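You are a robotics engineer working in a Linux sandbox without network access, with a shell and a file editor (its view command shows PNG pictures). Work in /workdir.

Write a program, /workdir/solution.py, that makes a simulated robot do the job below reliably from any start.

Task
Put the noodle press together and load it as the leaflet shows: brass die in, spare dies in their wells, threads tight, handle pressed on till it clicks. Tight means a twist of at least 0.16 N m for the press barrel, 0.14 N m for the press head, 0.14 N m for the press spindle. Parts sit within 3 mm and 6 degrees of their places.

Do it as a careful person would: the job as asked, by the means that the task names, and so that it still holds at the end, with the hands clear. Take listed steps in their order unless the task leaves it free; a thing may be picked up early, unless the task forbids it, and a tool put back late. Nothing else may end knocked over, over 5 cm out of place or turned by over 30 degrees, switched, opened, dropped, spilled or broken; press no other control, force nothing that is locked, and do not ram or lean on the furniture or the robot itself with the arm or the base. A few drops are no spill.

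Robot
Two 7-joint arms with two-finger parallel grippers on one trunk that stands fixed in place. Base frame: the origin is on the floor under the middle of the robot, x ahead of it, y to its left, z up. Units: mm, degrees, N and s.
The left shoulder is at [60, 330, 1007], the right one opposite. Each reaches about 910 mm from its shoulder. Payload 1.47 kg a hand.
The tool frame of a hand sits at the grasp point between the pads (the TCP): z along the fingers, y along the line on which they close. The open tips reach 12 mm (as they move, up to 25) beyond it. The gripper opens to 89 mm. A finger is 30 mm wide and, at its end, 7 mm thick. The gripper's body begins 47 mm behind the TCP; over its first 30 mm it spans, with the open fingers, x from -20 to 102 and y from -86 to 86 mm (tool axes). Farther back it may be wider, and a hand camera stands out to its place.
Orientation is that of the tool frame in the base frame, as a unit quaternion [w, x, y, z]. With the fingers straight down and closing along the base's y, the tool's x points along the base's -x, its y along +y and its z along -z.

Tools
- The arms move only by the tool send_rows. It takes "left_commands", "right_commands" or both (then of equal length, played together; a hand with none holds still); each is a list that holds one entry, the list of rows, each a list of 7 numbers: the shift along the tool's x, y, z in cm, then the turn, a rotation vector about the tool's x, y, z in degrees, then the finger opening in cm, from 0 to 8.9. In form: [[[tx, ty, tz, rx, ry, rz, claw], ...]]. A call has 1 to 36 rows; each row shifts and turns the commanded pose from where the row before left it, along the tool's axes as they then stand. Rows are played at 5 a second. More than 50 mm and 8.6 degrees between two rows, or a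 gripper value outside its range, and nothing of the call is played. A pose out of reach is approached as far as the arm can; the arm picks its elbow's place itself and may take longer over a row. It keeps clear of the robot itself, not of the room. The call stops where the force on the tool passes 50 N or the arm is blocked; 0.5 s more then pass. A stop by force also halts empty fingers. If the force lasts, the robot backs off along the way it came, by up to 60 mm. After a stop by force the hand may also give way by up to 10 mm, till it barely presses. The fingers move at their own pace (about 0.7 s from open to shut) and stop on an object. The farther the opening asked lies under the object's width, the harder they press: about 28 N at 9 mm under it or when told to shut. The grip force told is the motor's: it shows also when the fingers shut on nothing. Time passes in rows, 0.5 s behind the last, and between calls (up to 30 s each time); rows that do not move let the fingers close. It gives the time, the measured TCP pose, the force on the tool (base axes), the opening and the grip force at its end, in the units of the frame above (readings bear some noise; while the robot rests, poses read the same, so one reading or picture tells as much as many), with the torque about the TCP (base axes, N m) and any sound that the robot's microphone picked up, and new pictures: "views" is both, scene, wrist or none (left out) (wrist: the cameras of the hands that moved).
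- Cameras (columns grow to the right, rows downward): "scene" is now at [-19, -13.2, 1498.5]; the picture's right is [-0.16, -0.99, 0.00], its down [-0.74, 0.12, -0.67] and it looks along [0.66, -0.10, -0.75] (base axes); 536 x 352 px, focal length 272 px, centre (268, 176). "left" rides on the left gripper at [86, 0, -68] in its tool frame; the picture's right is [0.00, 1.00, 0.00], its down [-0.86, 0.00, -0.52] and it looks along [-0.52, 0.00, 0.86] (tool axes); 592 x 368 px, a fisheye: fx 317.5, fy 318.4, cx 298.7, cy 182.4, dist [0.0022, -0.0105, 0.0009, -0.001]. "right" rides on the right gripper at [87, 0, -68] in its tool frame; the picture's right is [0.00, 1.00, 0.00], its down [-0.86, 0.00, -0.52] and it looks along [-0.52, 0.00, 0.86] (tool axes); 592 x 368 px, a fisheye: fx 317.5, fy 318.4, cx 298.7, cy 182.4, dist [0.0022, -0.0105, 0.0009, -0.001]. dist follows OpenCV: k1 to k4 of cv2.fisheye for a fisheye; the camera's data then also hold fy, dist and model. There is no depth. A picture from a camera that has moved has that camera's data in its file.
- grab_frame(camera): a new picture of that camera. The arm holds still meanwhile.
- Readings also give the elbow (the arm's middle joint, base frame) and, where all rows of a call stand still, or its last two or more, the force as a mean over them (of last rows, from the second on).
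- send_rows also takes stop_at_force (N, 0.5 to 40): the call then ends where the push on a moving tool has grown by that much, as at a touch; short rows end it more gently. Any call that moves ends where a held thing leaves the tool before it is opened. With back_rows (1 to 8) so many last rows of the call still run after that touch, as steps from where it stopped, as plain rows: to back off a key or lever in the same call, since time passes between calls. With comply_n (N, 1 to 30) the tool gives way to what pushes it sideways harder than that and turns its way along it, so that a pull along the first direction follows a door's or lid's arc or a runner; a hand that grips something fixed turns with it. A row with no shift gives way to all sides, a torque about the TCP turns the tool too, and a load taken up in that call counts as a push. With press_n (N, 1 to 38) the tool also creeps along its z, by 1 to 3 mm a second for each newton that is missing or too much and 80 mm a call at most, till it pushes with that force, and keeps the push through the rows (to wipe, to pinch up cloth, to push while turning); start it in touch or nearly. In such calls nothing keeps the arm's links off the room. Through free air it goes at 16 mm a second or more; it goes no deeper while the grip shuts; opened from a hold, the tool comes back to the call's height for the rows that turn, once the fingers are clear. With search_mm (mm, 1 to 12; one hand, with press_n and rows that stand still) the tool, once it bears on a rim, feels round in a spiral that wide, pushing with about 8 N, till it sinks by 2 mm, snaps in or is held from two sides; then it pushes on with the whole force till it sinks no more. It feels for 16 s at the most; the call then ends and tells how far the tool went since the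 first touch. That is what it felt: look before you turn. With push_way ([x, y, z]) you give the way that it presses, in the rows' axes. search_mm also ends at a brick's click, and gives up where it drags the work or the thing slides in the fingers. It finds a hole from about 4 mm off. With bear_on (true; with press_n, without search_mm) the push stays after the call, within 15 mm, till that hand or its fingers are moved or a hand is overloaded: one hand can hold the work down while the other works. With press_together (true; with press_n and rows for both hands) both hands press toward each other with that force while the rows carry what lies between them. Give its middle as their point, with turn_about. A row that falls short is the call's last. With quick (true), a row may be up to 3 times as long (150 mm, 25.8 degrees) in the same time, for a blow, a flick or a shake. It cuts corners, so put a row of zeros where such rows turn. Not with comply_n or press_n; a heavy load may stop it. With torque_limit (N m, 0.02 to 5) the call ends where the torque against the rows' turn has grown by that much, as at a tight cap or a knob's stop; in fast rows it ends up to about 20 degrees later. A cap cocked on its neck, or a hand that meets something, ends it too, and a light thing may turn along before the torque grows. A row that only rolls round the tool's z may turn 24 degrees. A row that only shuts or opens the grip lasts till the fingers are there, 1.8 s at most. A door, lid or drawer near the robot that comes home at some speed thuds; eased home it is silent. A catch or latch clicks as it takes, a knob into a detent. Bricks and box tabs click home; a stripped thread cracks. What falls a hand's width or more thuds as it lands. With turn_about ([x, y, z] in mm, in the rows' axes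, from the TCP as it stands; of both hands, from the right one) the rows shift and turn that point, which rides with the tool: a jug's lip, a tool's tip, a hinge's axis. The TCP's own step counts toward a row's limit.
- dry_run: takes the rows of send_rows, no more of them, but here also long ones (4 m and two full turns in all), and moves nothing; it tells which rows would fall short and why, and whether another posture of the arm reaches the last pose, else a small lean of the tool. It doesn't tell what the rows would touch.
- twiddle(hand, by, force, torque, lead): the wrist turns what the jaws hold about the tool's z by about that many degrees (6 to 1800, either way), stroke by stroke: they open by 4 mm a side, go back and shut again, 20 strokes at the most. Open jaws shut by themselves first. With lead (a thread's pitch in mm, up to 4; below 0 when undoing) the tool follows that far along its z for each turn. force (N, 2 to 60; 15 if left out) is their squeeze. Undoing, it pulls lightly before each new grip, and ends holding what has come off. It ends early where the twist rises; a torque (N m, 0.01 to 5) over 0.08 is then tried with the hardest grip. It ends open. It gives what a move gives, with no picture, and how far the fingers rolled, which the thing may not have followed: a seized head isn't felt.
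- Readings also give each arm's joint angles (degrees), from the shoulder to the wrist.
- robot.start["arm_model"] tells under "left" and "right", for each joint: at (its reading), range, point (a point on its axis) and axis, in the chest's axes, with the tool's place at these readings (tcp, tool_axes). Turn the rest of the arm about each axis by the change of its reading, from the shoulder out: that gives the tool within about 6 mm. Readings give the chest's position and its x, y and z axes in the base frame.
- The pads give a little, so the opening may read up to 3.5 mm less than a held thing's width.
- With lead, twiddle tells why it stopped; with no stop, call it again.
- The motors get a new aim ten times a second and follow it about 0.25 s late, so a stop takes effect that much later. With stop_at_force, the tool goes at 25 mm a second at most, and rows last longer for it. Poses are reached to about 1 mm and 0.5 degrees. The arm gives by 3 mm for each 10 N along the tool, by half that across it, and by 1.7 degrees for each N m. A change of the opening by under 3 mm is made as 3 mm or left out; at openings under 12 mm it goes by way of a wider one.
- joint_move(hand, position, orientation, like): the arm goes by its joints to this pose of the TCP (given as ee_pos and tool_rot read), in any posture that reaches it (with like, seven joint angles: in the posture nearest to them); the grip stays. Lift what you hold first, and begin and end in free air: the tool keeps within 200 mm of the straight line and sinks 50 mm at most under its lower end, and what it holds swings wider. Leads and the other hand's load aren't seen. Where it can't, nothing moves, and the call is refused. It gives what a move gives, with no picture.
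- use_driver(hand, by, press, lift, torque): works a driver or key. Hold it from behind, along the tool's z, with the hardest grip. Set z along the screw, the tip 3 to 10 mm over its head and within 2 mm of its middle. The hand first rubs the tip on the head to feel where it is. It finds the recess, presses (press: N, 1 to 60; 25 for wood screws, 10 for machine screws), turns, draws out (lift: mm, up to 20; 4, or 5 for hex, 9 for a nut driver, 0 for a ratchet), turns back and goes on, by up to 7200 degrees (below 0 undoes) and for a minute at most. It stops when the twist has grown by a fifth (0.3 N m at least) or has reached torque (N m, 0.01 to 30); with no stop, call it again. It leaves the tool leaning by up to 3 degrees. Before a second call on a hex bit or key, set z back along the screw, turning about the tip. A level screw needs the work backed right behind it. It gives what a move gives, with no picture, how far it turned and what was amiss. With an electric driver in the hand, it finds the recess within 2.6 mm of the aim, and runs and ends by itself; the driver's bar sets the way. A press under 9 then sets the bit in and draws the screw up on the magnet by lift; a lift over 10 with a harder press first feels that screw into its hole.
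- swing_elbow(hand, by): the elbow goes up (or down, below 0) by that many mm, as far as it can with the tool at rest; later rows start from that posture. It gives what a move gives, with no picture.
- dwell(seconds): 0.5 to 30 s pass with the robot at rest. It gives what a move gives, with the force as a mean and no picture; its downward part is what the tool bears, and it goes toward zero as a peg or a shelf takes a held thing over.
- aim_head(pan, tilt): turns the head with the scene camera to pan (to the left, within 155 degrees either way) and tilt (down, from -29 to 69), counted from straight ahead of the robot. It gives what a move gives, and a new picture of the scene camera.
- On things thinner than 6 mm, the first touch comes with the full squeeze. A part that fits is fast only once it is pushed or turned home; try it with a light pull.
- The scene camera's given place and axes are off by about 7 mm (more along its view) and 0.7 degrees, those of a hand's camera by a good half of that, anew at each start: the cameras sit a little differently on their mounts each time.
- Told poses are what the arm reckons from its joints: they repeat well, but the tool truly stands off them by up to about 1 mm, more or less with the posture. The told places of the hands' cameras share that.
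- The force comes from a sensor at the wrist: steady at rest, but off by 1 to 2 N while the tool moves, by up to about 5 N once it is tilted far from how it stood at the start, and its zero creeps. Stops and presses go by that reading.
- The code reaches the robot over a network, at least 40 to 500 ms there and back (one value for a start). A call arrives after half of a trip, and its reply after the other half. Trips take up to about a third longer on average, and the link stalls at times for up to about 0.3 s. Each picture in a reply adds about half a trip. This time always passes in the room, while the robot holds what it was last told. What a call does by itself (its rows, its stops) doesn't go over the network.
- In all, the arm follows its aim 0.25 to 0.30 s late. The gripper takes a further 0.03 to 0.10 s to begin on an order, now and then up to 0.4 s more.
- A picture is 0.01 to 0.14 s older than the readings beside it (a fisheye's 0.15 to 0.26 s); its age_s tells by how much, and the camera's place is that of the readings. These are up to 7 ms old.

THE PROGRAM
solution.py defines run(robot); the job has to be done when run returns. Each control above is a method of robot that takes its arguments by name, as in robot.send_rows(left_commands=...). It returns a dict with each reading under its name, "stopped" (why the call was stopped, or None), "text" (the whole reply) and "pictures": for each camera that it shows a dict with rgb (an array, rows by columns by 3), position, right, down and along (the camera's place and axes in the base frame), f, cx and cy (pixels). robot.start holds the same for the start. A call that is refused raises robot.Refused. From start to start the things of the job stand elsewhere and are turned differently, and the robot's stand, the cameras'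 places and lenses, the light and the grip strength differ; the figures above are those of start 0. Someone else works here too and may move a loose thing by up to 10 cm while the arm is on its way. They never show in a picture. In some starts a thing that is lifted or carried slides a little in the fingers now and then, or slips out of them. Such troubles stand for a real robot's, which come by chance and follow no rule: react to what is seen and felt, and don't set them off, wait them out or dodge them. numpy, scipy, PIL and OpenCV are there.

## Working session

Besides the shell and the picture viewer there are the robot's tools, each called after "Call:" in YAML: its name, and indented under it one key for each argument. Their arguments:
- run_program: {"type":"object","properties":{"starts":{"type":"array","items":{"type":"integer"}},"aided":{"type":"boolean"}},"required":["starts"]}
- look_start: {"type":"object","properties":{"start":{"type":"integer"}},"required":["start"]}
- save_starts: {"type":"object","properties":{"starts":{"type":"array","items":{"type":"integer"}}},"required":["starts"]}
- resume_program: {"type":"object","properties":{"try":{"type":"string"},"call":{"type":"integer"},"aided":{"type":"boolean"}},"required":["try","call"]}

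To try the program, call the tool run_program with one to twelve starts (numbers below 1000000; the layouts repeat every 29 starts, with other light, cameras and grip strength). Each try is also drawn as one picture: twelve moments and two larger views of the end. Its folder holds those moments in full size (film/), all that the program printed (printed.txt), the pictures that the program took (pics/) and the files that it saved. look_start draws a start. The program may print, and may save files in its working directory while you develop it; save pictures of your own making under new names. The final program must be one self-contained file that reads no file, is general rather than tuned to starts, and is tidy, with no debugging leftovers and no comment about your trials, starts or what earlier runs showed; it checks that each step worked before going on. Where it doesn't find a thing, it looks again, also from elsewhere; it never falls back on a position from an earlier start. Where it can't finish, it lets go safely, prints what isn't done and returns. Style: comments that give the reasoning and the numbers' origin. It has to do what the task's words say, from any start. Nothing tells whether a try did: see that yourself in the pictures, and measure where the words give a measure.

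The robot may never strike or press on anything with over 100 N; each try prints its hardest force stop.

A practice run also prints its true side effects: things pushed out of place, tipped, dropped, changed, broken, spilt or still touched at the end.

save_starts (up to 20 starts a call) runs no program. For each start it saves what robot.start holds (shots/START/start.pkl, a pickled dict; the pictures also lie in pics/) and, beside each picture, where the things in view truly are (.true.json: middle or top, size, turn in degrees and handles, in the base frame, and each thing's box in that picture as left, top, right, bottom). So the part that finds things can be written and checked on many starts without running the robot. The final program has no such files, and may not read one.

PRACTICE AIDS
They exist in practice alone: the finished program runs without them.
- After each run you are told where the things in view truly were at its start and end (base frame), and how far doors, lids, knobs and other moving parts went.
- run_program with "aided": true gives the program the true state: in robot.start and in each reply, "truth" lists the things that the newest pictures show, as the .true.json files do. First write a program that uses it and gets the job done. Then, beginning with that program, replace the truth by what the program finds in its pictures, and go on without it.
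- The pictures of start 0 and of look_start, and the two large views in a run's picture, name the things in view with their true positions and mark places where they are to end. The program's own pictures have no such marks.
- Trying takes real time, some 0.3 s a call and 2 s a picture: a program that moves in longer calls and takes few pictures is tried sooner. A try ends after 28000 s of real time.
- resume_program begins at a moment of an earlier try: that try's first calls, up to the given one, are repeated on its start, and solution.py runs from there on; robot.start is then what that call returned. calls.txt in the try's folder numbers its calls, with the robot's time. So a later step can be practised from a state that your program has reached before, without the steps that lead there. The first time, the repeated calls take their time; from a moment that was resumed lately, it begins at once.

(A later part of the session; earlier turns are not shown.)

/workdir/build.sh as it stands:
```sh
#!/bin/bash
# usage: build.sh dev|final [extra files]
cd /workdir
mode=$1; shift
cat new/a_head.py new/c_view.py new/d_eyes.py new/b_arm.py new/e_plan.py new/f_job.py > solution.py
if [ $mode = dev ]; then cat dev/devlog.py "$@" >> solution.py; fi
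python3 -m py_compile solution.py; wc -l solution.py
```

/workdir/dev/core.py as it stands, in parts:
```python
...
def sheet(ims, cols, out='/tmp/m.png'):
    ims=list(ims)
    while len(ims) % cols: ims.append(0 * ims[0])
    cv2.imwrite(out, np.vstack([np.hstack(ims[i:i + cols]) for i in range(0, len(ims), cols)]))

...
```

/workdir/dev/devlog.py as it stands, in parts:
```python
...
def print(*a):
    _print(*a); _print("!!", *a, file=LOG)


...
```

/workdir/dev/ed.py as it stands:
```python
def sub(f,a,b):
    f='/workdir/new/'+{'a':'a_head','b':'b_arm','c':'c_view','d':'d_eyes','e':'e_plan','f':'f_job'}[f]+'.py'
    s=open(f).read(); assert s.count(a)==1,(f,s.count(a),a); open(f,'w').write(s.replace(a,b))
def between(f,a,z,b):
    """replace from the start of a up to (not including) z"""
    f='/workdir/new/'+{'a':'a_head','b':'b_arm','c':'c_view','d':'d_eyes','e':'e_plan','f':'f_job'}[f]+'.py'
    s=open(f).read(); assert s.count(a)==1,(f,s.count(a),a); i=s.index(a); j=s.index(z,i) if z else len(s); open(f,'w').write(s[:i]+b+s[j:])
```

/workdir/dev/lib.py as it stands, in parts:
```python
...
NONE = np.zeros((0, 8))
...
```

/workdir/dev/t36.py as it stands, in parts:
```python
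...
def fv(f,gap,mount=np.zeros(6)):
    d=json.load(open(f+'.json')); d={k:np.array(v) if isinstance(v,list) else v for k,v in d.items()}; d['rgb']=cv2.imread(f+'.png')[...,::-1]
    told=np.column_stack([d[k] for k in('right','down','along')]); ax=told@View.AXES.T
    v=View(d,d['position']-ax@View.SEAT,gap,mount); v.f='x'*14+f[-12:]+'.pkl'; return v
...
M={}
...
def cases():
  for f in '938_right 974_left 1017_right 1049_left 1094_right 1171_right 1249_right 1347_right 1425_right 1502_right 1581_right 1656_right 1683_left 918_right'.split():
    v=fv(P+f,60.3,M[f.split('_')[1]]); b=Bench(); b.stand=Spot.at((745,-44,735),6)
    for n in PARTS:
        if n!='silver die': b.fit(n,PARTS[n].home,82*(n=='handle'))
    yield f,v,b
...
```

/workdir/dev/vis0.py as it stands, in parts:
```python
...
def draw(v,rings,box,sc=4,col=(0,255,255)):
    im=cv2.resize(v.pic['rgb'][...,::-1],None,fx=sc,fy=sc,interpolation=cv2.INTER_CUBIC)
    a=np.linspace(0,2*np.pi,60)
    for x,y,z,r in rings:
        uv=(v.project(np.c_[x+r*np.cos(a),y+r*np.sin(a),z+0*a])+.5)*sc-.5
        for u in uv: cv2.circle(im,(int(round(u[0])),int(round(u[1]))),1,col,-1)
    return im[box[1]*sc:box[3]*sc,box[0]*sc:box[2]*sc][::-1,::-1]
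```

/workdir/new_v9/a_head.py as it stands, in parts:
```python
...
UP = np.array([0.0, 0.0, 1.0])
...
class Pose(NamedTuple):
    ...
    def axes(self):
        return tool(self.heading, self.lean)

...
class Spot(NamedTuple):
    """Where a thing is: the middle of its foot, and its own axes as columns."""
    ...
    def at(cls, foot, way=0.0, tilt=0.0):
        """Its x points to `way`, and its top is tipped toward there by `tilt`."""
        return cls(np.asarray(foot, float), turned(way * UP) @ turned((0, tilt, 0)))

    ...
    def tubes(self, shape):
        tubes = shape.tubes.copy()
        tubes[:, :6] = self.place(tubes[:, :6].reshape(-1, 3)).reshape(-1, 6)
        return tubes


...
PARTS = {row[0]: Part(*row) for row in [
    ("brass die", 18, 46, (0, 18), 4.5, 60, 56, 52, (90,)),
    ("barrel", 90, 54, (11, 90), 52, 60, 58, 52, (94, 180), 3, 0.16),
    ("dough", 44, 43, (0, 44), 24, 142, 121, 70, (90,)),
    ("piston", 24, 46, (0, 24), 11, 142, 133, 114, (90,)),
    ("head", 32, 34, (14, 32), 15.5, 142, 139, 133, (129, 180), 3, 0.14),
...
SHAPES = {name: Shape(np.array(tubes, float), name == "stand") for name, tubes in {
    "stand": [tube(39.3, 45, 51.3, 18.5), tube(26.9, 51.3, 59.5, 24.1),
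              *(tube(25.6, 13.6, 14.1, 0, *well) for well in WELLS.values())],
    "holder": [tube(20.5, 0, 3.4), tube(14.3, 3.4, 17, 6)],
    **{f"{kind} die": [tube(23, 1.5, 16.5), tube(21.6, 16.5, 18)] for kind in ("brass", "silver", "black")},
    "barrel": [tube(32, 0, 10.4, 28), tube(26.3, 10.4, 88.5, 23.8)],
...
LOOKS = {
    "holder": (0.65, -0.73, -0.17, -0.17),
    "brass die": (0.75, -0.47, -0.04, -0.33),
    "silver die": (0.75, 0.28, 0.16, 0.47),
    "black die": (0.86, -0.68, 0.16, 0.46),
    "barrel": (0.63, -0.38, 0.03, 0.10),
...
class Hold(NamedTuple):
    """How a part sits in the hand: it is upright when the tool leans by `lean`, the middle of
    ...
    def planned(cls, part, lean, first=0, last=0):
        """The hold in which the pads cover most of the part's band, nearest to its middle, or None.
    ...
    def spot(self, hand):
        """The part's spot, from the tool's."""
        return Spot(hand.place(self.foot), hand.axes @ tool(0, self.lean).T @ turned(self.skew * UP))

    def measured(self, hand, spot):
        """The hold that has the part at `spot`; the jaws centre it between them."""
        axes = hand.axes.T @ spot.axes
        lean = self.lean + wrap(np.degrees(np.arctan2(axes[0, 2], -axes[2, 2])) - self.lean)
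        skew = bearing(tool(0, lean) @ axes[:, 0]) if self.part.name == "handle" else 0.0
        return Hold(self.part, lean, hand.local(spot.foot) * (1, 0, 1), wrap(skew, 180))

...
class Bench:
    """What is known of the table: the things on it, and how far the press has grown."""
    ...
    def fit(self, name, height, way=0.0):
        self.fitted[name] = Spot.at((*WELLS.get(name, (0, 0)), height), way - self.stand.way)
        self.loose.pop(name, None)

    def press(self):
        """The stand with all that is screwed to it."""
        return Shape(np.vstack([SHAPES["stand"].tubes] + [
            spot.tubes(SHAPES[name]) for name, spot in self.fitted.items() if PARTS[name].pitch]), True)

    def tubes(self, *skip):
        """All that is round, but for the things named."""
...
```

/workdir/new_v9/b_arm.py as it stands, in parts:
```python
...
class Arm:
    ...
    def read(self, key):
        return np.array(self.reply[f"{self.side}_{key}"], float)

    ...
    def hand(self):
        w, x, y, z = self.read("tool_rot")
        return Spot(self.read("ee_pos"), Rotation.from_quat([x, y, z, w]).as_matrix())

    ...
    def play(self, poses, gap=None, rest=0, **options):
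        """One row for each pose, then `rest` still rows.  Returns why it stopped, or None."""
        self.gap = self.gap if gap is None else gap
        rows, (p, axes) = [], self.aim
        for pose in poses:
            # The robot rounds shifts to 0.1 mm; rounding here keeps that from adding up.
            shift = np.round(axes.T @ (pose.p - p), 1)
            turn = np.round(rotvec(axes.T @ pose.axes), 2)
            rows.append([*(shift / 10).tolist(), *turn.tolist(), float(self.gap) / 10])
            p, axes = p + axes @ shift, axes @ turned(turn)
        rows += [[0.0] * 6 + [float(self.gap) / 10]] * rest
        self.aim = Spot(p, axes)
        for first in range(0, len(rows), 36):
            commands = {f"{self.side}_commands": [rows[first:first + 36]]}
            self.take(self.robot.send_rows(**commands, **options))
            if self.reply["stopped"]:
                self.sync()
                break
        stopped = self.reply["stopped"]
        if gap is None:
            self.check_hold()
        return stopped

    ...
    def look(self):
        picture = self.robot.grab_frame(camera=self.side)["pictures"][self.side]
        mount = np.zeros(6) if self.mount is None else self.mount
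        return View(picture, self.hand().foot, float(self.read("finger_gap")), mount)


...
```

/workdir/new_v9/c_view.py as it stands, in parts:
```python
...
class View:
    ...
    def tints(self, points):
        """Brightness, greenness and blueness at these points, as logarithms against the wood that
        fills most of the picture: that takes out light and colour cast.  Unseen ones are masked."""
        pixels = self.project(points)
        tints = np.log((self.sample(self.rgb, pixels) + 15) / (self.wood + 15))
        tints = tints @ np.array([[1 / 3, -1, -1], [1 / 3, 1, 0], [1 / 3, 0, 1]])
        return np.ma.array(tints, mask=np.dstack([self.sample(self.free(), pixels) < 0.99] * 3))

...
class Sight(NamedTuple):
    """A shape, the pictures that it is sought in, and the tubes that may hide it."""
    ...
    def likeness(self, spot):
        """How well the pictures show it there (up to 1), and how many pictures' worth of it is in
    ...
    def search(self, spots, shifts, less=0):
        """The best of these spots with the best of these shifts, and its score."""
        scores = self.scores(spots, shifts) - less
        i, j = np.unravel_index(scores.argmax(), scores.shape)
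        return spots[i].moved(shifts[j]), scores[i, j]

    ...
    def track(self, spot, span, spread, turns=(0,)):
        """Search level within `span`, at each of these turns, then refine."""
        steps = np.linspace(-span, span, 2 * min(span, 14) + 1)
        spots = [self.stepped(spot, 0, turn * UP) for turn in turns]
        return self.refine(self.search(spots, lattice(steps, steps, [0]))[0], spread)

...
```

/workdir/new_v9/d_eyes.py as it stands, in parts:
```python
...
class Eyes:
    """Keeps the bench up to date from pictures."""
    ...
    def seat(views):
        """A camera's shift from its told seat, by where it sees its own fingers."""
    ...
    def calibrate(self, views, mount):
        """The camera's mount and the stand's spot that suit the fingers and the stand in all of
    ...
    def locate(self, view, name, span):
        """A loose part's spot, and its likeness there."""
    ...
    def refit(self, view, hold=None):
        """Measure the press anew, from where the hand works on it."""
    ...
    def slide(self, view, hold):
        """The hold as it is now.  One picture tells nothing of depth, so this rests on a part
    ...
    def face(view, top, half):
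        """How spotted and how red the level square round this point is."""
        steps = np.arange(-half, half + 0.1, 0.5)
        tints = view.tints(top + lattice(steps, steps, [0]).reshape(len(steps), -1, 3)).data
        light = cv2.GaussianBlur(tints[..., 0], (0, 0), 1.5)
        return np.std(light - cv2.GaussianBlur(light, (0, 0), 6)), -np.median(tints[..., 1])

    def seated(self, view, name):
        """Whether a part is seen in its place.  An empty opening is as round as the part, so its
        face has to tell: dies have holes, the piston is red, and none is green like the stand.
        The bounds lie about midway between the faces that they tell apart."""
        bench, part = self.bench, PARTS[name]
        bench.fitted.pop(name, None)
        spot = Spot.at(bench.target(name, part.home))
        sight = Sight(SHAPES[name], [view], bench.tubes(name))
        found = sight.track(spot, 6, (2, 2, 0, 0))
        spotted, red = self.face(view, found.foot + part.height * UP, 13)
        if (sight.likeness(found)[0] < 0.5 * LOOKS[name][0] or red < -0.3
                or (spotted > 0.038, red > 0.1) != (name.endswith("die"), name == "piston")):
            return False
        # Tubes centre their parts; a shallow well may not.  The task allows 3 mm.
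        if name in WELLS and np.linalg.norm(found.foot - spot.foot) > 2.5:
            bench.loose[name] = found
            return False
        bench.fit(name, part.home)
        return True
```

View /tmp/m.png

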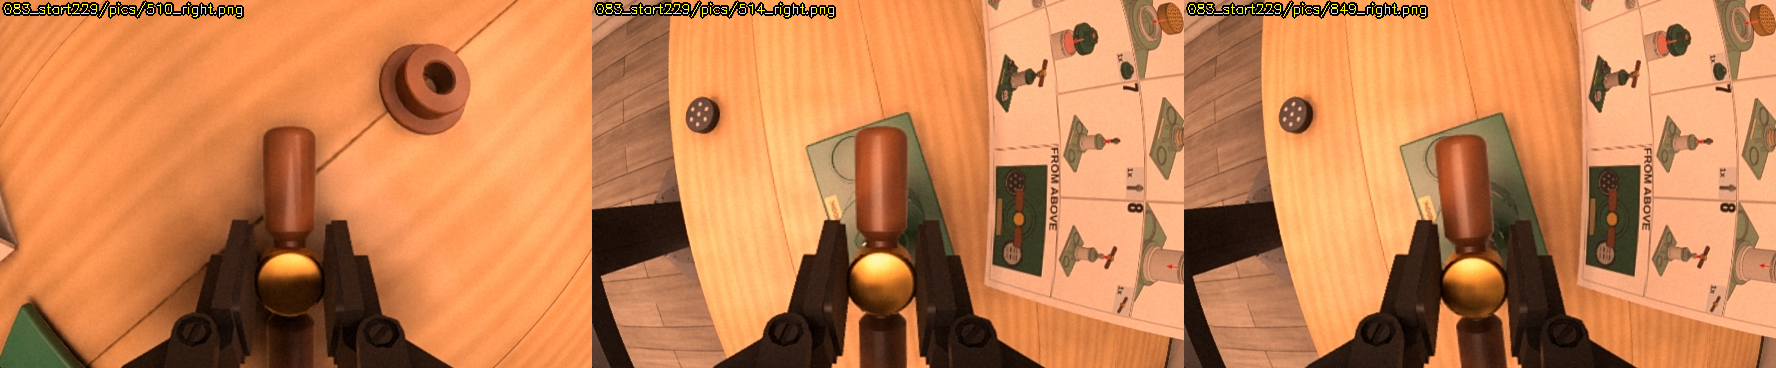

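```bash
cd /workdir; export OMP_NUM_THREADS=1; python3 - <<'E'
exec(open('dev/ed.py').read())
sub('d','''        """How spotted and how red the level square round this point is."""''','''        """How spotted, how bright and how green the level square round this point is."""''')
sub('d','''        return np.std(light - cv2.GaussianBlur(light, (0, 0), 6)), -np.median(tints[..., 1])''',
'''        return np.std(light - cv2.GaussianBlur(light, (0, 0), 6)), *np.median(tints[..., :2], axis=(0, 1))''')
sub('d','''        face has to tell: dies have holes, the piston is red, and none is green like the stand.
''','''        face has to tell: dies have holes and are not green like the stand, and the piston is red.
''')
sub('d','''        spotted, red = self.face(view, found.foot + part.height * UP, 13)
        if (sight.likeness(found)[0] < 0.5 * LOOKS[name][0] or red < -0.3
                or (spotted > 0.038, red > 0.1) != (name.endswith("die"), name == "piston")):
            return False
''','''        spotted, bright, green = self.face(view, found.foot + part.height * UP, 13)
        if name.endswith("die"):
            # Warm light overexposes red first, so a face that is brighter than the wood seems greener.
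            own = spotted > 0.038 and green < LOOKS[name][2] + 0.15 + 0.7 * max(bright, 0)
        else:
            own = spotted <= 0.038 and (green < -0.1) == (name == "piston")
        if not own or sight.likeness(found)[0] < 0.5 * LOOKS[name][0]:
            return False
''')
E
cd dev; cat > t40.py <<'E'
from t36 import *
for f,v,b in cases():
    e=Eyes(b); e.refit(v); print(f,e.seated(v,'silver die'),end=' | ')
print()
def handle_case(P,m,stand,way,pick,over,at,tw):
    b=Bench(); b.stand=Spot.at(stand,way); e=Eyes(b)
    for n in list(PARTS)[:6]: b.fit(n,PARTS[n].home)
    v0,v1=fv(P+pick,24,m),fv(P+over,24,m)
    lean=np.degrees(np.arctan2(v0.hand.axes[2,0],-v0.hand.axes[2,2])); h=Hold.planned(PARTS['handle'],round(lean))
    s=h.spot(v0.hand); b.loose['handle']=Spot.at((*s.foot[:2],stand[2]),s.way)
    sp,lk=e.locate(v0,'handle',4); h=h.measured(v0.hand,sp); del b.loose['handle']
    print(over,'lean',round(lean),'hold',h.foot,round(h.lean,1),round(h.skew,1),'lk',lk)
    h2=e.slide(v1,h); others=np.vstack([b.tubes('stand'),h2.spot(v1.hand).tubes(SHAPES['handle'])])
    sight=Sight(b.press(),[v1],others); st=sight.track(b.stand,8,(3,3,0,1))
    print('  slide',h2.foot-h.foot,'foot',h2.spot(v1.hand).foot,'refit',st.foot-b.stand.foot,sight.likeness(st),'true lk',sight.likeness(b.stand))
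    return [draw(v0,[('handle',sp)],2,500),draw(v1,[('handle',h2.spot(v1.hand)),(b.press(),st,others)],2,500)]
ims=handle_case(P,M['right'],(744.2,-43.9,735.7),6,'510_right','514_right',0,0)+handle_case(P,M['right'],(744.2,-43.9,735.7),6,'846_right','849_right',0,0)
Q='/workdir/runs/083_start228/pics/'
m=Eyes.seat([fv(Q+f'{n}_right',60.3) for n in('005','008','010','013')]); b=Bench(); b.stand=Spot.at((711,-49,735),-3)
m,st=Eyes(b).calibrate([fv(Q+f'{n}_right',60.3,m) for n in('028','031','033','036','038','041')],m)
ims+=handle_case(Q,m,st.foot,st.way,'443_right','446_right',0,0)+handle_case(Q,m,st.foot,st.way,'489_right','492_right',0,0)
sheet(ims,4)
E
python3 t40.py; sed -n 462,500p ../runs/083_start229/calls.txt | sed 's/ s / /; s/send_rows/R/; s/grab_frame/G/' | tr '\n' ';'
```

```text
right [ 2.71  0.73  6.61 -0.14  0.42  0.17] [744.16 -43.94 735.15]
left [-4.49 -5.12  3.15 -0.6  -0.5   0.18] [744.72 -45.53 736.36]
938_right True | 974_left False | 1017_right True | 1049_left False | 1094_right True | 1171_right True | 1249_right True | 1347_right True | 1425_right True | 1502_right True | 1581_right True | 1656_right True | 1683_left True | 918_right False | 
514_right lean 31 hold [-14.28  -0.    27.89] 31.2 -0.1 lk 0.51573986
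  slide [0. 0. 0.] foot [746.28 -43.17 968.92] refit [-0.48  0.3   0.  ] (np.float32(0.42464742), 0.38475665748393023) true lk (np.float32(0.40598196), 0.3863013698630137)
849_right lean 31 hold [-15.03  -0.    28.27] 31.0 -0.5 lk 0.56903106
  slide [0. 0. 0.] foot [743.48 -43.2  969.44] refit [-0.4   0.28  0.  ] (np.float32(0.44206682), 0.3793103448275862) true lk (np.float32(0.4452116), 0.38475499092558985)
446_right lean 52 hold [-19.09   0.    25.04] 52.1 27.5 lk 0.46399385
  slide [0. 0. 0.] foot [710.51 -49.48 967.13] refit [-0.85 -0.67  0.  ] (np.float32(0.29786626), 0.2135706340378198) true lk (np.float32(0.2758642), 0.2179203539823009)
492_right lean 19 hold [-10.77  -0.    29.87] 19.3 0.4 lk 0.55051064
  slide [0. 0. 0.] foot [710.85 -49.04 968.74] refit [-0.34  0.12  0.  ] (np.float32(0.49761122), 0.47754137115839246) true lk (np.float32(0.49201322), 0.4736012608353034)
462 852.2 G;463 853.9 R;464 854.9 R;465 855.9 R;466 858.0 R;467 859.0 R;468 860.2 R;469 861.4 R;470 862.5 R;471 863.7 R;472 864.9 R;473 866.1 R;474 867.3 R;475 868.5 R;476 869.7 R;477 870.8 R;478 872.0 R;479 873.2 R;480 874.4 R;481 875.6 R;482 876.8 R;483 877.9 R;484 879.4 R;485 880.8 R;486 883.2 R;487 884.1 R;488 885.1 R;489 887.2 R;490 888.1 R;491 889.5 R;492 890.7 R;493 891.9 R;494 893.1 R;495 894.3 R;496 895.5 R;497 896.6 R;498 897.8 R;499 899.0 R;500 900.2 R;
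```

View /tmp/m.png

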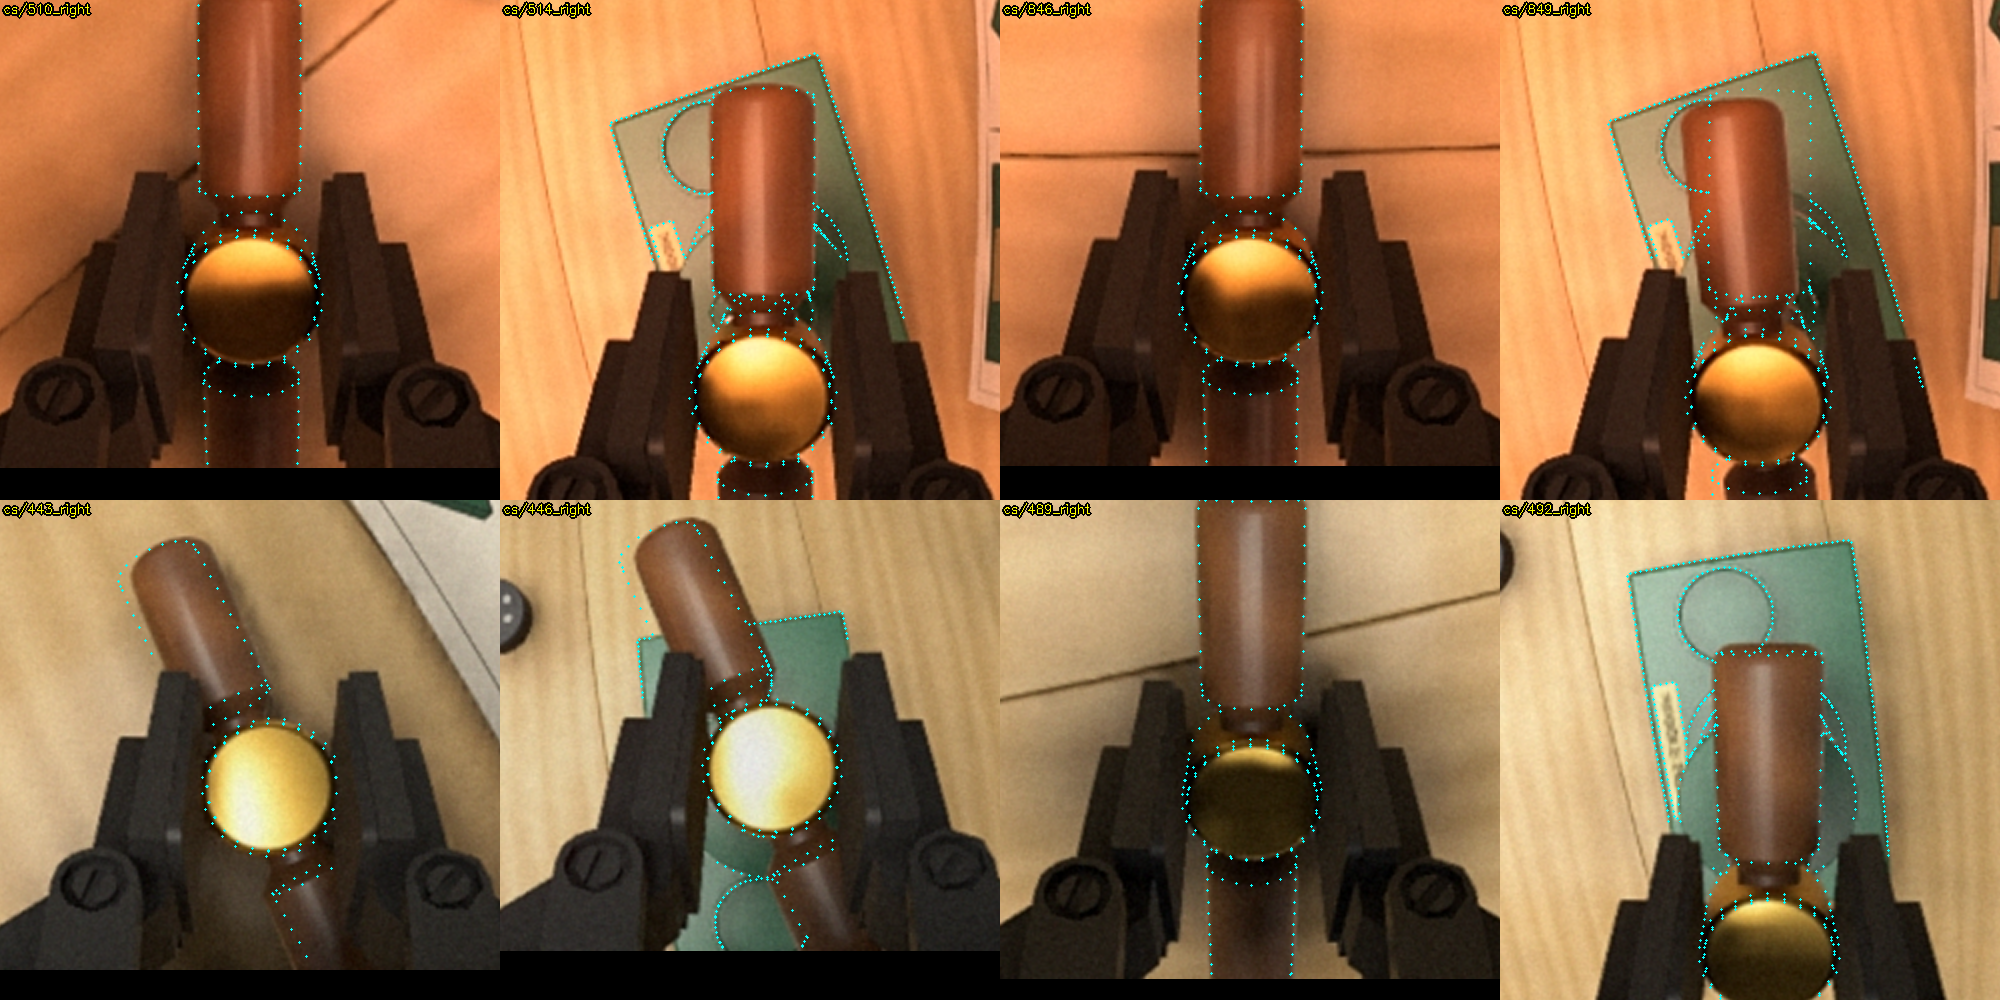

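```bash
cd /workdir/runs; python3 - <<'E'
import glob,re,numpy as np
S=[];Rf=[];J=[]
for f in sorted(glob.glob('0[5-7]*/log.txt')):
    cal=0;last=None
    for l in open(f):
        if l.startswith('* calibrate'): cal+=1
        m=re.search(r'err\[\s*(\S+)\s+(\S+)',l)
        if not m or cal<2: continue
        e=np.array([float(m[1]),float(m[2])])
        if ' survey stand' in l:
            S.append(np.hypot(*e))
            if last is not None: J.append((np.hypot(*e),np.hypot(*last)))
        elif ' refit ' in l: Rf.append(np.hypot(*e)); last=e
q=lambda a:np.percentile(a,[50,75,90,97]).round(1)
print('survey',len(S),q(S),'refit',len(Rf),q(Rf)); J=np.array(J); print('survey vs refit before it',q(J[:,0]),q(J[:,1]))
E
cd ../dev; export OMP_NUM_THREADS=1; cat > t41.py <<'E'
from t36 import *
b=Bench(); b.stand=Spot.at((744.2,-43.9,735.7),6); b.table=735.7
for n in list(PARTS)[:6]: b.fit(n,PARTS[n].home)
vs=[fv(P+f,60.3,M[f.split('_')[1]]) for f in '474_right 476_right 478_right 481_left 483_left 485_left 488_left'.split()]
print(Sight(b.press(),vs,NONE).track(b.stand,8,(3,3,0,3)).foot)
vs=[fv(P+f,60.3,M[f.split('_')[1]]) for f in '470_right 474_right 476_right 478_right 481_left 483_left 485_left 488_left'.split()]
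print(Sight(b.press(),vs,NONE).track(b.stand,8,(3,3,0,3)).foot)
for f in ('309_right',):
    v=fv(P+f,34,M['right']); print(f,Sight(b.press(),[v],NONE).track(b.stand,8,(3,3,0,1)).foot)
E
python3 t41.py
```

```text
survey 241 [0.9 1.2 1.5 1.8] refit 676 [0.7 1.1 1.5 1.9]
survey vs refit before it [0.9 1.2 1.5 1.8] [0.6 1.1 1.4 1.6]
right [ 2.71  0.73  6.61 -0.14  0.42  0.17] [744.16 -43.94 735.15]
left [-4.49 -5.12  3.15 -0.6  -0.5   0.18] [744.72 -45.53 736.36]
[744.67 -43.95 735.7 ]
[744.62 -43.8  735.7 ]
309_right [744.02 -43.64 735.7 ]
```

```bash
cd /workdir && ./build.sh final; awk 'length>120' solution.py; diff final_v9.py solution.py; cp -r new new_v10; cp solution.py final_v10.py
```

```text
1857 solution.py
937c937
<         """How spotted and how red the level square round this point is."""
---
>         """How spotted, how bright and how green the level square round this point is."""
941c941
<         return np.std(light - cv2.GaussianBlur(light, (0, 0), 6)), -np.median(tints[..., 1])
---
>         return np.std(light - cv2.GaussianBlur(light, (0, 0), 6)), *np.median(tints[..., :2], axis=(0, 1))
945c945
<         face has to tell: dies have holes, the piston is red, and none is green like the stand.
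---
>         face has to tell: dies have holes and are not green like the stand, and the piston is red.
952,954c952,958
<         spotted, red = self.face(view, found.foot + part.height * UP, 13)
<         if (sight.likeness(found)[0] < 0.5 * LOOKS[name][0] or red < -0.3
<                 or (spotted > 0.038, red > 0.1) != (name.endswith("die"), name == "piston")):
---
>         spotted, bright, green = self.face(view, found.foot + part.height * UP, 13)
>         if name.endswith("die"):
>             # Warm light overexposes red first, so a face that is brighter than the wood seems greener.
>             own = spotted > 0.038 and green < LOOKS[name][2] + 0.15 + 0.7 * max(bright, 0)
>         else:
>             own = spotted <= 0.038 and (green < -0.1) == (name == "piston")
>         if not own or sight.likeness(found)[0] < 0.5 * LOOKS[name][0]:
```

Call:
run_program:
  starts: [238,239,240,241,242,243,244,245,246,247]
  aided: false

```text
start 238: the program ran to its end; ended at 985 s after 514 calls; force stops 0; side effects: none; picture: runs/085_start238/film.png
truly, at the start (base frame, mm): noodle press stand middle [742.0, -47.0, 765.0], turned -90.0 degrees; brass die middle [614.0, -14.0, 744.0], turned -107.0 degrees; dough roll middle [633.0, -160.0, 757.0], turned -97.0 degrees; press piston middle [546.0, -247.0, 747.0], turned -91.0 degrees; silver die middle [696.0, -338.0, 744.0], turned -86.0 degrees; black die middle [613.0, 127.0, 744.0], turned -85.0 degrees; press barrel middle [660.0, 287.0, 780.0], turned -81.0 degrees; press head middle [758.0, 161.0, 751.0], turned -74.0 degrees; press spindle middle [765.0, -365.0, 773.0], turned -90.0 degrees; press handle middle [705.0, -238.0, 745.0], turned -83.0 degrees
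truly, at the end (base frame, mm): noodle press stand middle [742.0, -47.0, 765.0], turned -90.0 degrees; silver die middle [730.0, -118.0, 757.0], turned -66.0 degrees; black die middle [731.0, 24.0, 757.0], turned -86.0 degrees; press barrel middle [742.0, -47.0, 833.0], turned -59.0 degrees; press head middle [742.0, -47.0, 885.0], turned -52.0 degrees; press spindle middle [742.0, -47.0, 911.0], turned -96.0 degrees; press handle middle [742.0, -47.0, 947.0], turned 168.0 degrees
Trouble: the piston is not in the right hand.
The press is assembled and loaded.

start 239: the program ran to its end; ended at 915 s after 484 calls; force stops 0; side effects: none; picture: runs/085_start239/film.png
truly, at the start (base frame, mm): noodle press stand middle [732.0, -53.0, 765.0], turned -77.0 degrees; brass die middle [549.0, 37.0, 744.0], turned -76.0 degrees; dough roll middle [574.0, -150.0, 757.0], turned -114.0 degrees; press piston middle [661.0, -423.0, 747.0], turned -100.0 degrees; silver die middle [601.0, -256.0, 744.0], turned -69.0 degrees; black die middle [594.0, 162.0, 744.0], turned -104.0 degrees; press barrel middle [687.0, 292.0, 780.0], turned -62.0 degrees; press head middle [715.0, 180.0, 751.0], turned -71.0 degrees; press spindle middle [765.0, -365.0, 773.0], turned -90.0 degrees; press handle middle [750.0, -275.0, 745.0], turned -62.0 degrees
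truly, at the end (base frame, mm): noodle press stand middle [732.0, -53.0, 765.0], turned -77.0 degrees; silver die middle [736.0, -125.0, 757.0], turned -55.0 degrees; black die middle [705.0, 14.0, 757.0], turned -110.0 degrees; press barrel middle [732.0, -53.0, 833.0], turned -45.0 degrees; press head middle [732.0, -53.0, 885.0], turned -51.0 degrees; press spindle middle [732.0, -53.0, 911.0], turned -90.0 degrees; press handle middle [732.0, -53.0, 947.0], turned -6.0 degrees
The press is assembled and loaded.

start 240: the program ran to its end; ended at 1025 s after 513 calls; force stops 0; side effects: none; picture: runs/085_start240/film.png
truly, at the start (base frame, mm): noodle press stand middle [724.0, -65.0, 765.0], turned -93.0 degrees; brass die middle [560.0, 32.0, 744.0], turned -109.0 degrees; dough roll middle [553.0, -118.0, 757.0], turned -96.0 degrees; press piston middle [619.0, -399.0, 747.0], turned -95.0 degrees; silver die middle [590.0, -217.0, 744.0], turned -124.0 degrees; black die middle [561.0, 146.0, 744.0], turned -126.0 degrees; press barrel middle [783.0, 230.0, 780.0], turned -110.0 degrees; press head middle [721.0, 135.0, 751.0], turned -81.0 degrees; press spindle middle [765.0, -365.0, 773.0], turned -90.0 degrees; press handle middle [719.0, -284.0, 745.0], turned -93.0 degrees
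truly, at the end (base frame, mm): noodle press stand middle [724.0, -65.0, 765.0], turned -93.0 degrees; silver die middle [708.0, -134.0, 757.0], turned -116.0 degrees; black die middle [716.0, 5.0, 757.0], turned -129.0 degrees; press barrel middle [724.0, -65.0, 833.0], turned -96.0 degrees; press head middle [724.0, -65.0, 885.0], turned -50.0 degrees; press spindle middle [724.0, -65.0, 911.0], turned -89.0 degrees; press handle middle [724.0, -65.0, 947.0], turned 175.0 degrees
Trouble: the fingers met something on their way down to the barrel.
The press is assembled and loaded.

start 241: the program ran to its end; ended at 1045 s after 544 calls; force stops 0; side effects: none; picture: runs/085_start241/film.png
truly, at the start (base frame, mm): noodle press stand middle [726.0, -50.0, 765.0], turned -81.0 degrees; brass die middle [564.0, 46.0, 744.0], turned -73.0 degrees; dough roll middle [534.0, -157.0, 757.0], turned -85.0 degrees; press piston middle [656.0, -429.0, 747.0], turned -75.0 degrees; silver die middle [630.0, -265.0, 744.0], turned -125.0 degrees; black die middle [623.0, 239.0, 744.0], turned -105.0 degrees; press barrel middle [733.0, 232.0, 780.0], turned -63.0 degrees; press head middle [758.0, 126.0, 751.0], turned -78.0 degrees; press spindle middle [765.0, -365.0, 773.0], turned -90.0 degrees; press handle middle [754.0, -271.0, 745.0], turned -69.0 degrees
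truly, at the end (base frame, mm): noodle press stand middle [726.0, -50.0, 765.0], turned -82.0 degrees; silver die middle [725.0, -121.0, 757.0], turned -117.0 degrees; black die middle [703.0, 17.0, 757.0], turned -127.0 degrees; press barrel middle [726.0, -50.0, 833.0], turned -35.0 degrees; press head middle [726.0, -50.0, 885.0], turned -48.0 degrees; press spindle middle [726.0, -50.0, 911.0], turned -95.0 degrees; press handle middle [726.0, -50.0, 947.0], turned -10.0 degrees
Trouble: the dough is no longer where it was.
Trouble: the piston is not in the right hand.
The press is assembled and loaded.

start 242: the program ran to its end; ended at 983 s after 462 calls; force stops 0; side effects: none; picture: runs/085_start242/film.png
truly, at the start (base frame, mm): noodle press stand middle [705.0, -50.0, 765.0], turned -70.0 degrees; brass die middle [569.0, -14.0, 744.0], turned -93.0 degrees; dough roll middle [575.0, -225.0, 757.0], turned -93.0 degrees; press piston middle [593.0, -381.0, 747.0], turned -121.0 degrees; silver die middle [654.0, -299.0, 744.0], turned -77.0 degrees; black die middle [542.0, 106.0, 744.0], turned -98.0 degrees; press barrel middle [715.0, 245.0, 780.0], turned -123.0 degrees; press head middle [745.0, 146.0, 751.0], turned -77.0 degrees; press spindle middle [765.0, -365.0, 773.0], turned -90.0 degrees; press handle middle [754.0, -265.0, 745.0], turned -116.0 degrees
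truly, at the end (base frame, mm): noodle press stand middle [687.0, 10.0, 765.0], turned -71.0 degrees; silver die middle [698.0, -60.0, 757.0], turned -57.0 degrees; black die middle [652.0, 73.0, 757.0], turned -98.0 degrees; press barrel middle [687.0, 10.0, 833.0], turned -74.0 degrees; press head middle [687.0, 10.0, 886.0], turned -29.0 degrees; press spindle middle [687.0, 10.0, 911.0], turned -111.0 degrees; press handle middle [687.0, 10.0, 947.0], turned -117.0 degrees
Trouble: the stand is no longer where it was.
The press is assembled and loaded.

start 243: the program ran to its end; ended at 996 s after 502 calls; force stops 0; side effects: none; picture: runs/085_start243/film.png
truly, at the start (base frame, mm): noodle press stand middle [684.0, -53.0, 765.0], turned -80.0 degrees; brass die middle [625.0, 107.0, 744.0], turned -113.0 degrees; dough roll middle [616.0, -209.0, 757.0], turned -100.0 degrees; press piston middle [727.0, -251.0, 747.0], turned -83.0 degrees; silver die middle [590.0, -305.0, 744.0], turned -110.0 degrees; black die middle [588.0, 227.0, 744.0], turned -113.0 degrees; press barrel middle [756.0, 294.0, 780.0], turned -119.0 degrees; press head middle [758.0, 171.0, 751.0], turned -75.0 degrees; press spindle middle [765.0, -365.0, 773.0], turned -90.0 degrees; press handle middle [817.0, -248.0, 745.0], turned -62.0 degrees
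truly, at the end (base frame, mm): noodle press stand middle [684.0, -53.0, 765.0], turned -80.0 degrees; silver die middle [684.0, -124.0, 757.0], turned -90.0 degrees; black die middle [660.0, 14.0, 757.0], turned -132.0 degrees; press barrel middle [684.0, -53.0, 833.0], turned -93.0 degrees; press head middle [684.0, -53.0, 885.0], turned -58.0 degrees; press spindle middle [684.0, -53.0, 911.0], turned -68.0 degrees; press handle middle [684.0, -53.0, 947.0], turned 16.0 degrees
Trouble: the piston is not in the right hand.
The press is assembled and loaded.

start 244: the program ran to its end; ended at 1041 s after 501 calls; force stops 0; side effects: none; picture: runs/085_start244/film.png
truly, at the start (base frame, mm): noodle press stand middle [695.0, -43.0, 765.0], turned -79.0 degrees; brass die middle [565.0, 18.0, 744.0], turned -96.0 degrees; dough roll middle [549.0, -158.0, 757.0], turned -76.0 degrees; press piston middle [618.0, -381.0, 747.0], turned -82.0 degrees; silver die middle [540.0, -244.0, 744.0], turned -122.0 degrees; black die middle [580.0, 204.0, 744.0], turned -64.0 degrees; press barrel middle [776.0, 228.0, 780.0], turned -123.0 degrees; press head middle [716.0, 125.0, 751.0], turned -90.0 degrees; press spindle middle [765.0, -365.0, 773.0], turned -90.0 degrees; press handle middle [722.0, -269.0, 745.0], turned -109.0 degrees
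truly, at the end (base frame, mm): noodle press stand middle [695.0, -43.0, 765.0], turned -79.0 degrees; silver die middle [697.0, -113.0, 757.0], turned -110.0 degrees; black die middle [669.0, 23.0, 757.0], turned -77.0 degrees; press barrel middle [695.0, -43.0, 833.0], turned -103.0 degrees; press head middle [695.0, -43.0, 885.0], turned -63.0 degrees; press spindle middle [695.0, -43.0, 911.0], turned -91.0 degrees; press handle middle [695.0, -43.0, 947.0], turned 174.0 degrees
Trouble: the black die is not in the left hand.
The press is assembled and loaded.

start 245: the program ran to its end; ended at 1044 s after 520 calls; force stops 0; side effects: none; picture: runs/085_start245/film.png
truly, at the start (base frame, mm): noodle press stand middle [724.0, -62.0, 765.0], turned -87.0 degrees; brass die middle [556.0, 15.0, 744.0], turned -97.0 degrees; dough roll middle [550.0, -192.0, 757.0], turned -127.0 degrees; press piston middle [662.0, -376.0, 747.0], turned -113.0 degrees; silver die middle [601.0, -304.0, 744.0], turned -83.0 degrees; black die middle [625.0, 106.0, 744.0], turned -92.0 degrees; press barrel middle [711.0, 245.0, 780.0], turned -54.0 degrees; press head middle [713.0, 100.0, 751.0], turned -96.0 degrees; press spindle middle [765.0, -365.0, 773.0], turned -90.0 degrees; press handle middle [763.0, -250.0, 745.0], turned -104.0 degrees
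truly, at the end (base frame, mm): noodle press stand middle [724.0, -62.0, 765.0], turned -87.0 degrees; silver die middle [716.0, -132.0, 757.0], turned -69.0 degrees; black die middle [708.0, 8.0, 757.0], turned -98.0 degrees; press barrel middle [724.0, -62.0, 833.0], turned -27.0 degrees; press head middle [724.0, -62.0, 885.0], turned -63.0 degrees; press spindle middle [724.0, -62.0, 911.0], turned -84.0 degrees; press handle middle [724.0, -62.0, 947.0], turned -180.0 degrees
Trouble: the brass die is no longer where it was.
The press is assembled and loaded.

start 246: the program ran to its end; ended at 905 s after 473 calls; force stops 0; side effects: none; picture: runs/085_start246/film.png
truly, at the start (base frame, mm): noodle press stand middle [686.0, -43.0, 765.0], turned -102.0 degrees; brass die middle [624.0, 117.0, 744.0], turned -88.0 degrees; dough roll middle [620.0, -201.0, 757.0], turned -119.0 degrees; press piston middle [529.0, -374.0, 747.0], turned -103.0 degrees; silver die middle [591.0, -296.0, 744.0], turned -67.0 degrees; black die middle [622.0, 196.0, 744.0], turned -109.0 degrees; press barrel middle [856.0, 209.0, 780.0], turned -116.0 degrees; press head middle [755.0, 171.0, 751.0], turned -99.0 degrees; press spindle middle [765.0, -365.0, 773.0], turned -90.0 degrees; press handle middle [799.0, -268.0, 745.0], turned -88.0 degrees
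truly, at the end (base frame, mm): noodle press stand middle [686.0, -43.0, 765.0], turned -102.0 degrees; silver die middle [660.0, -108.0, 757.0], turned -50.0 degrees; black die middle [689.0, 28.0, 757.0], turned -122.0 degrees; press barrel middle [686.0, -43.0, 833.0], turned -71.0 degrees; press head middle [686.0, -43.0, 885.0], turned -70.0 degrees; press spindle middle [686.0, -43.0, 911.0], turned -97.0 degrees; press handle middle [686.0, -43.0, 947.0], turned 167.0 degrees
Trouble: the brass die is no longer where it was.
The press is assembled and loaded.

start 247: the program ran to its end; ended at 1009 s after 505 calls; force stops 0; side effects: none; picture: runs/085_start247/film.png
truly, at the start (base frame, mm): noodle press stand middle [745.0, -27.0, 765.0], turned -88.0 degrees; brass die middle [615.0, 18.0, 744.0], turned -95.0 degrees; dough roll middle [677.0, -203.0, 757.0], turned -96.0 degrees; press piston middle [616.0, -279.0, 747.0], turned -100.0 degrees; silver die middle [537.0, -288.0, 744.0], turned -110.0 degrees; black die middle [536.0, 165.0, 744.0], turned -107.0 degrees; press barrel middle [682.0, 294.0, 780.0], turned -94.0 degrees; press head middle [733.0, 156.0, 751.0], turned -120.0 degrees; press spindle middle [765.0, -365.0, 773.0], turned -90.0 degrees; press handle middle [776.0, -262.0, 745.0], turned -101.0 degrees
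truly, at the end (base frame, mm): noodle press stand middle [745.0, -27.0, 765.0], turned -88.0 degrees; silver die middle [737.0, -97.0, 757.0], turned -97.0 degrees; black die middle [730.0, 42.0, 757.0], turned -115.0 degrees; press barrel middle [745.0, -27.0, 833.0], turned -76.0 degrees; press head middle [745.0, -27.0, 885.0], turned -90.0 degrees; press spindle middle [745.0, -27.0, 911.0], turned -77.0 degrees; press handle middle [745.0, -27.0, 947.0], turned -173.0 degrees
The press is assembled and loaded.
```

```bash
cd /workdir && cmp solution.py final_v10.py && echo same && wc solution.py && ls runs | tail -15 && ls runs/085_start240 && cat runs/085_start240/printed.txt
```

```text
same
 1857 12499 97402 solution.py
083_start233
084_start234
084_start235
084_start236
084_start237
085_start238
085_start239
085_start240
085_start241
085_start242
085_start243
085_start244
085_start245
085_start246
085_start247
calls.txt
film
film.png
pics
printed.txt
solution.py
Trouble: the fingers met something on their way down to the barrel.
The press is assembled and loaded.
```

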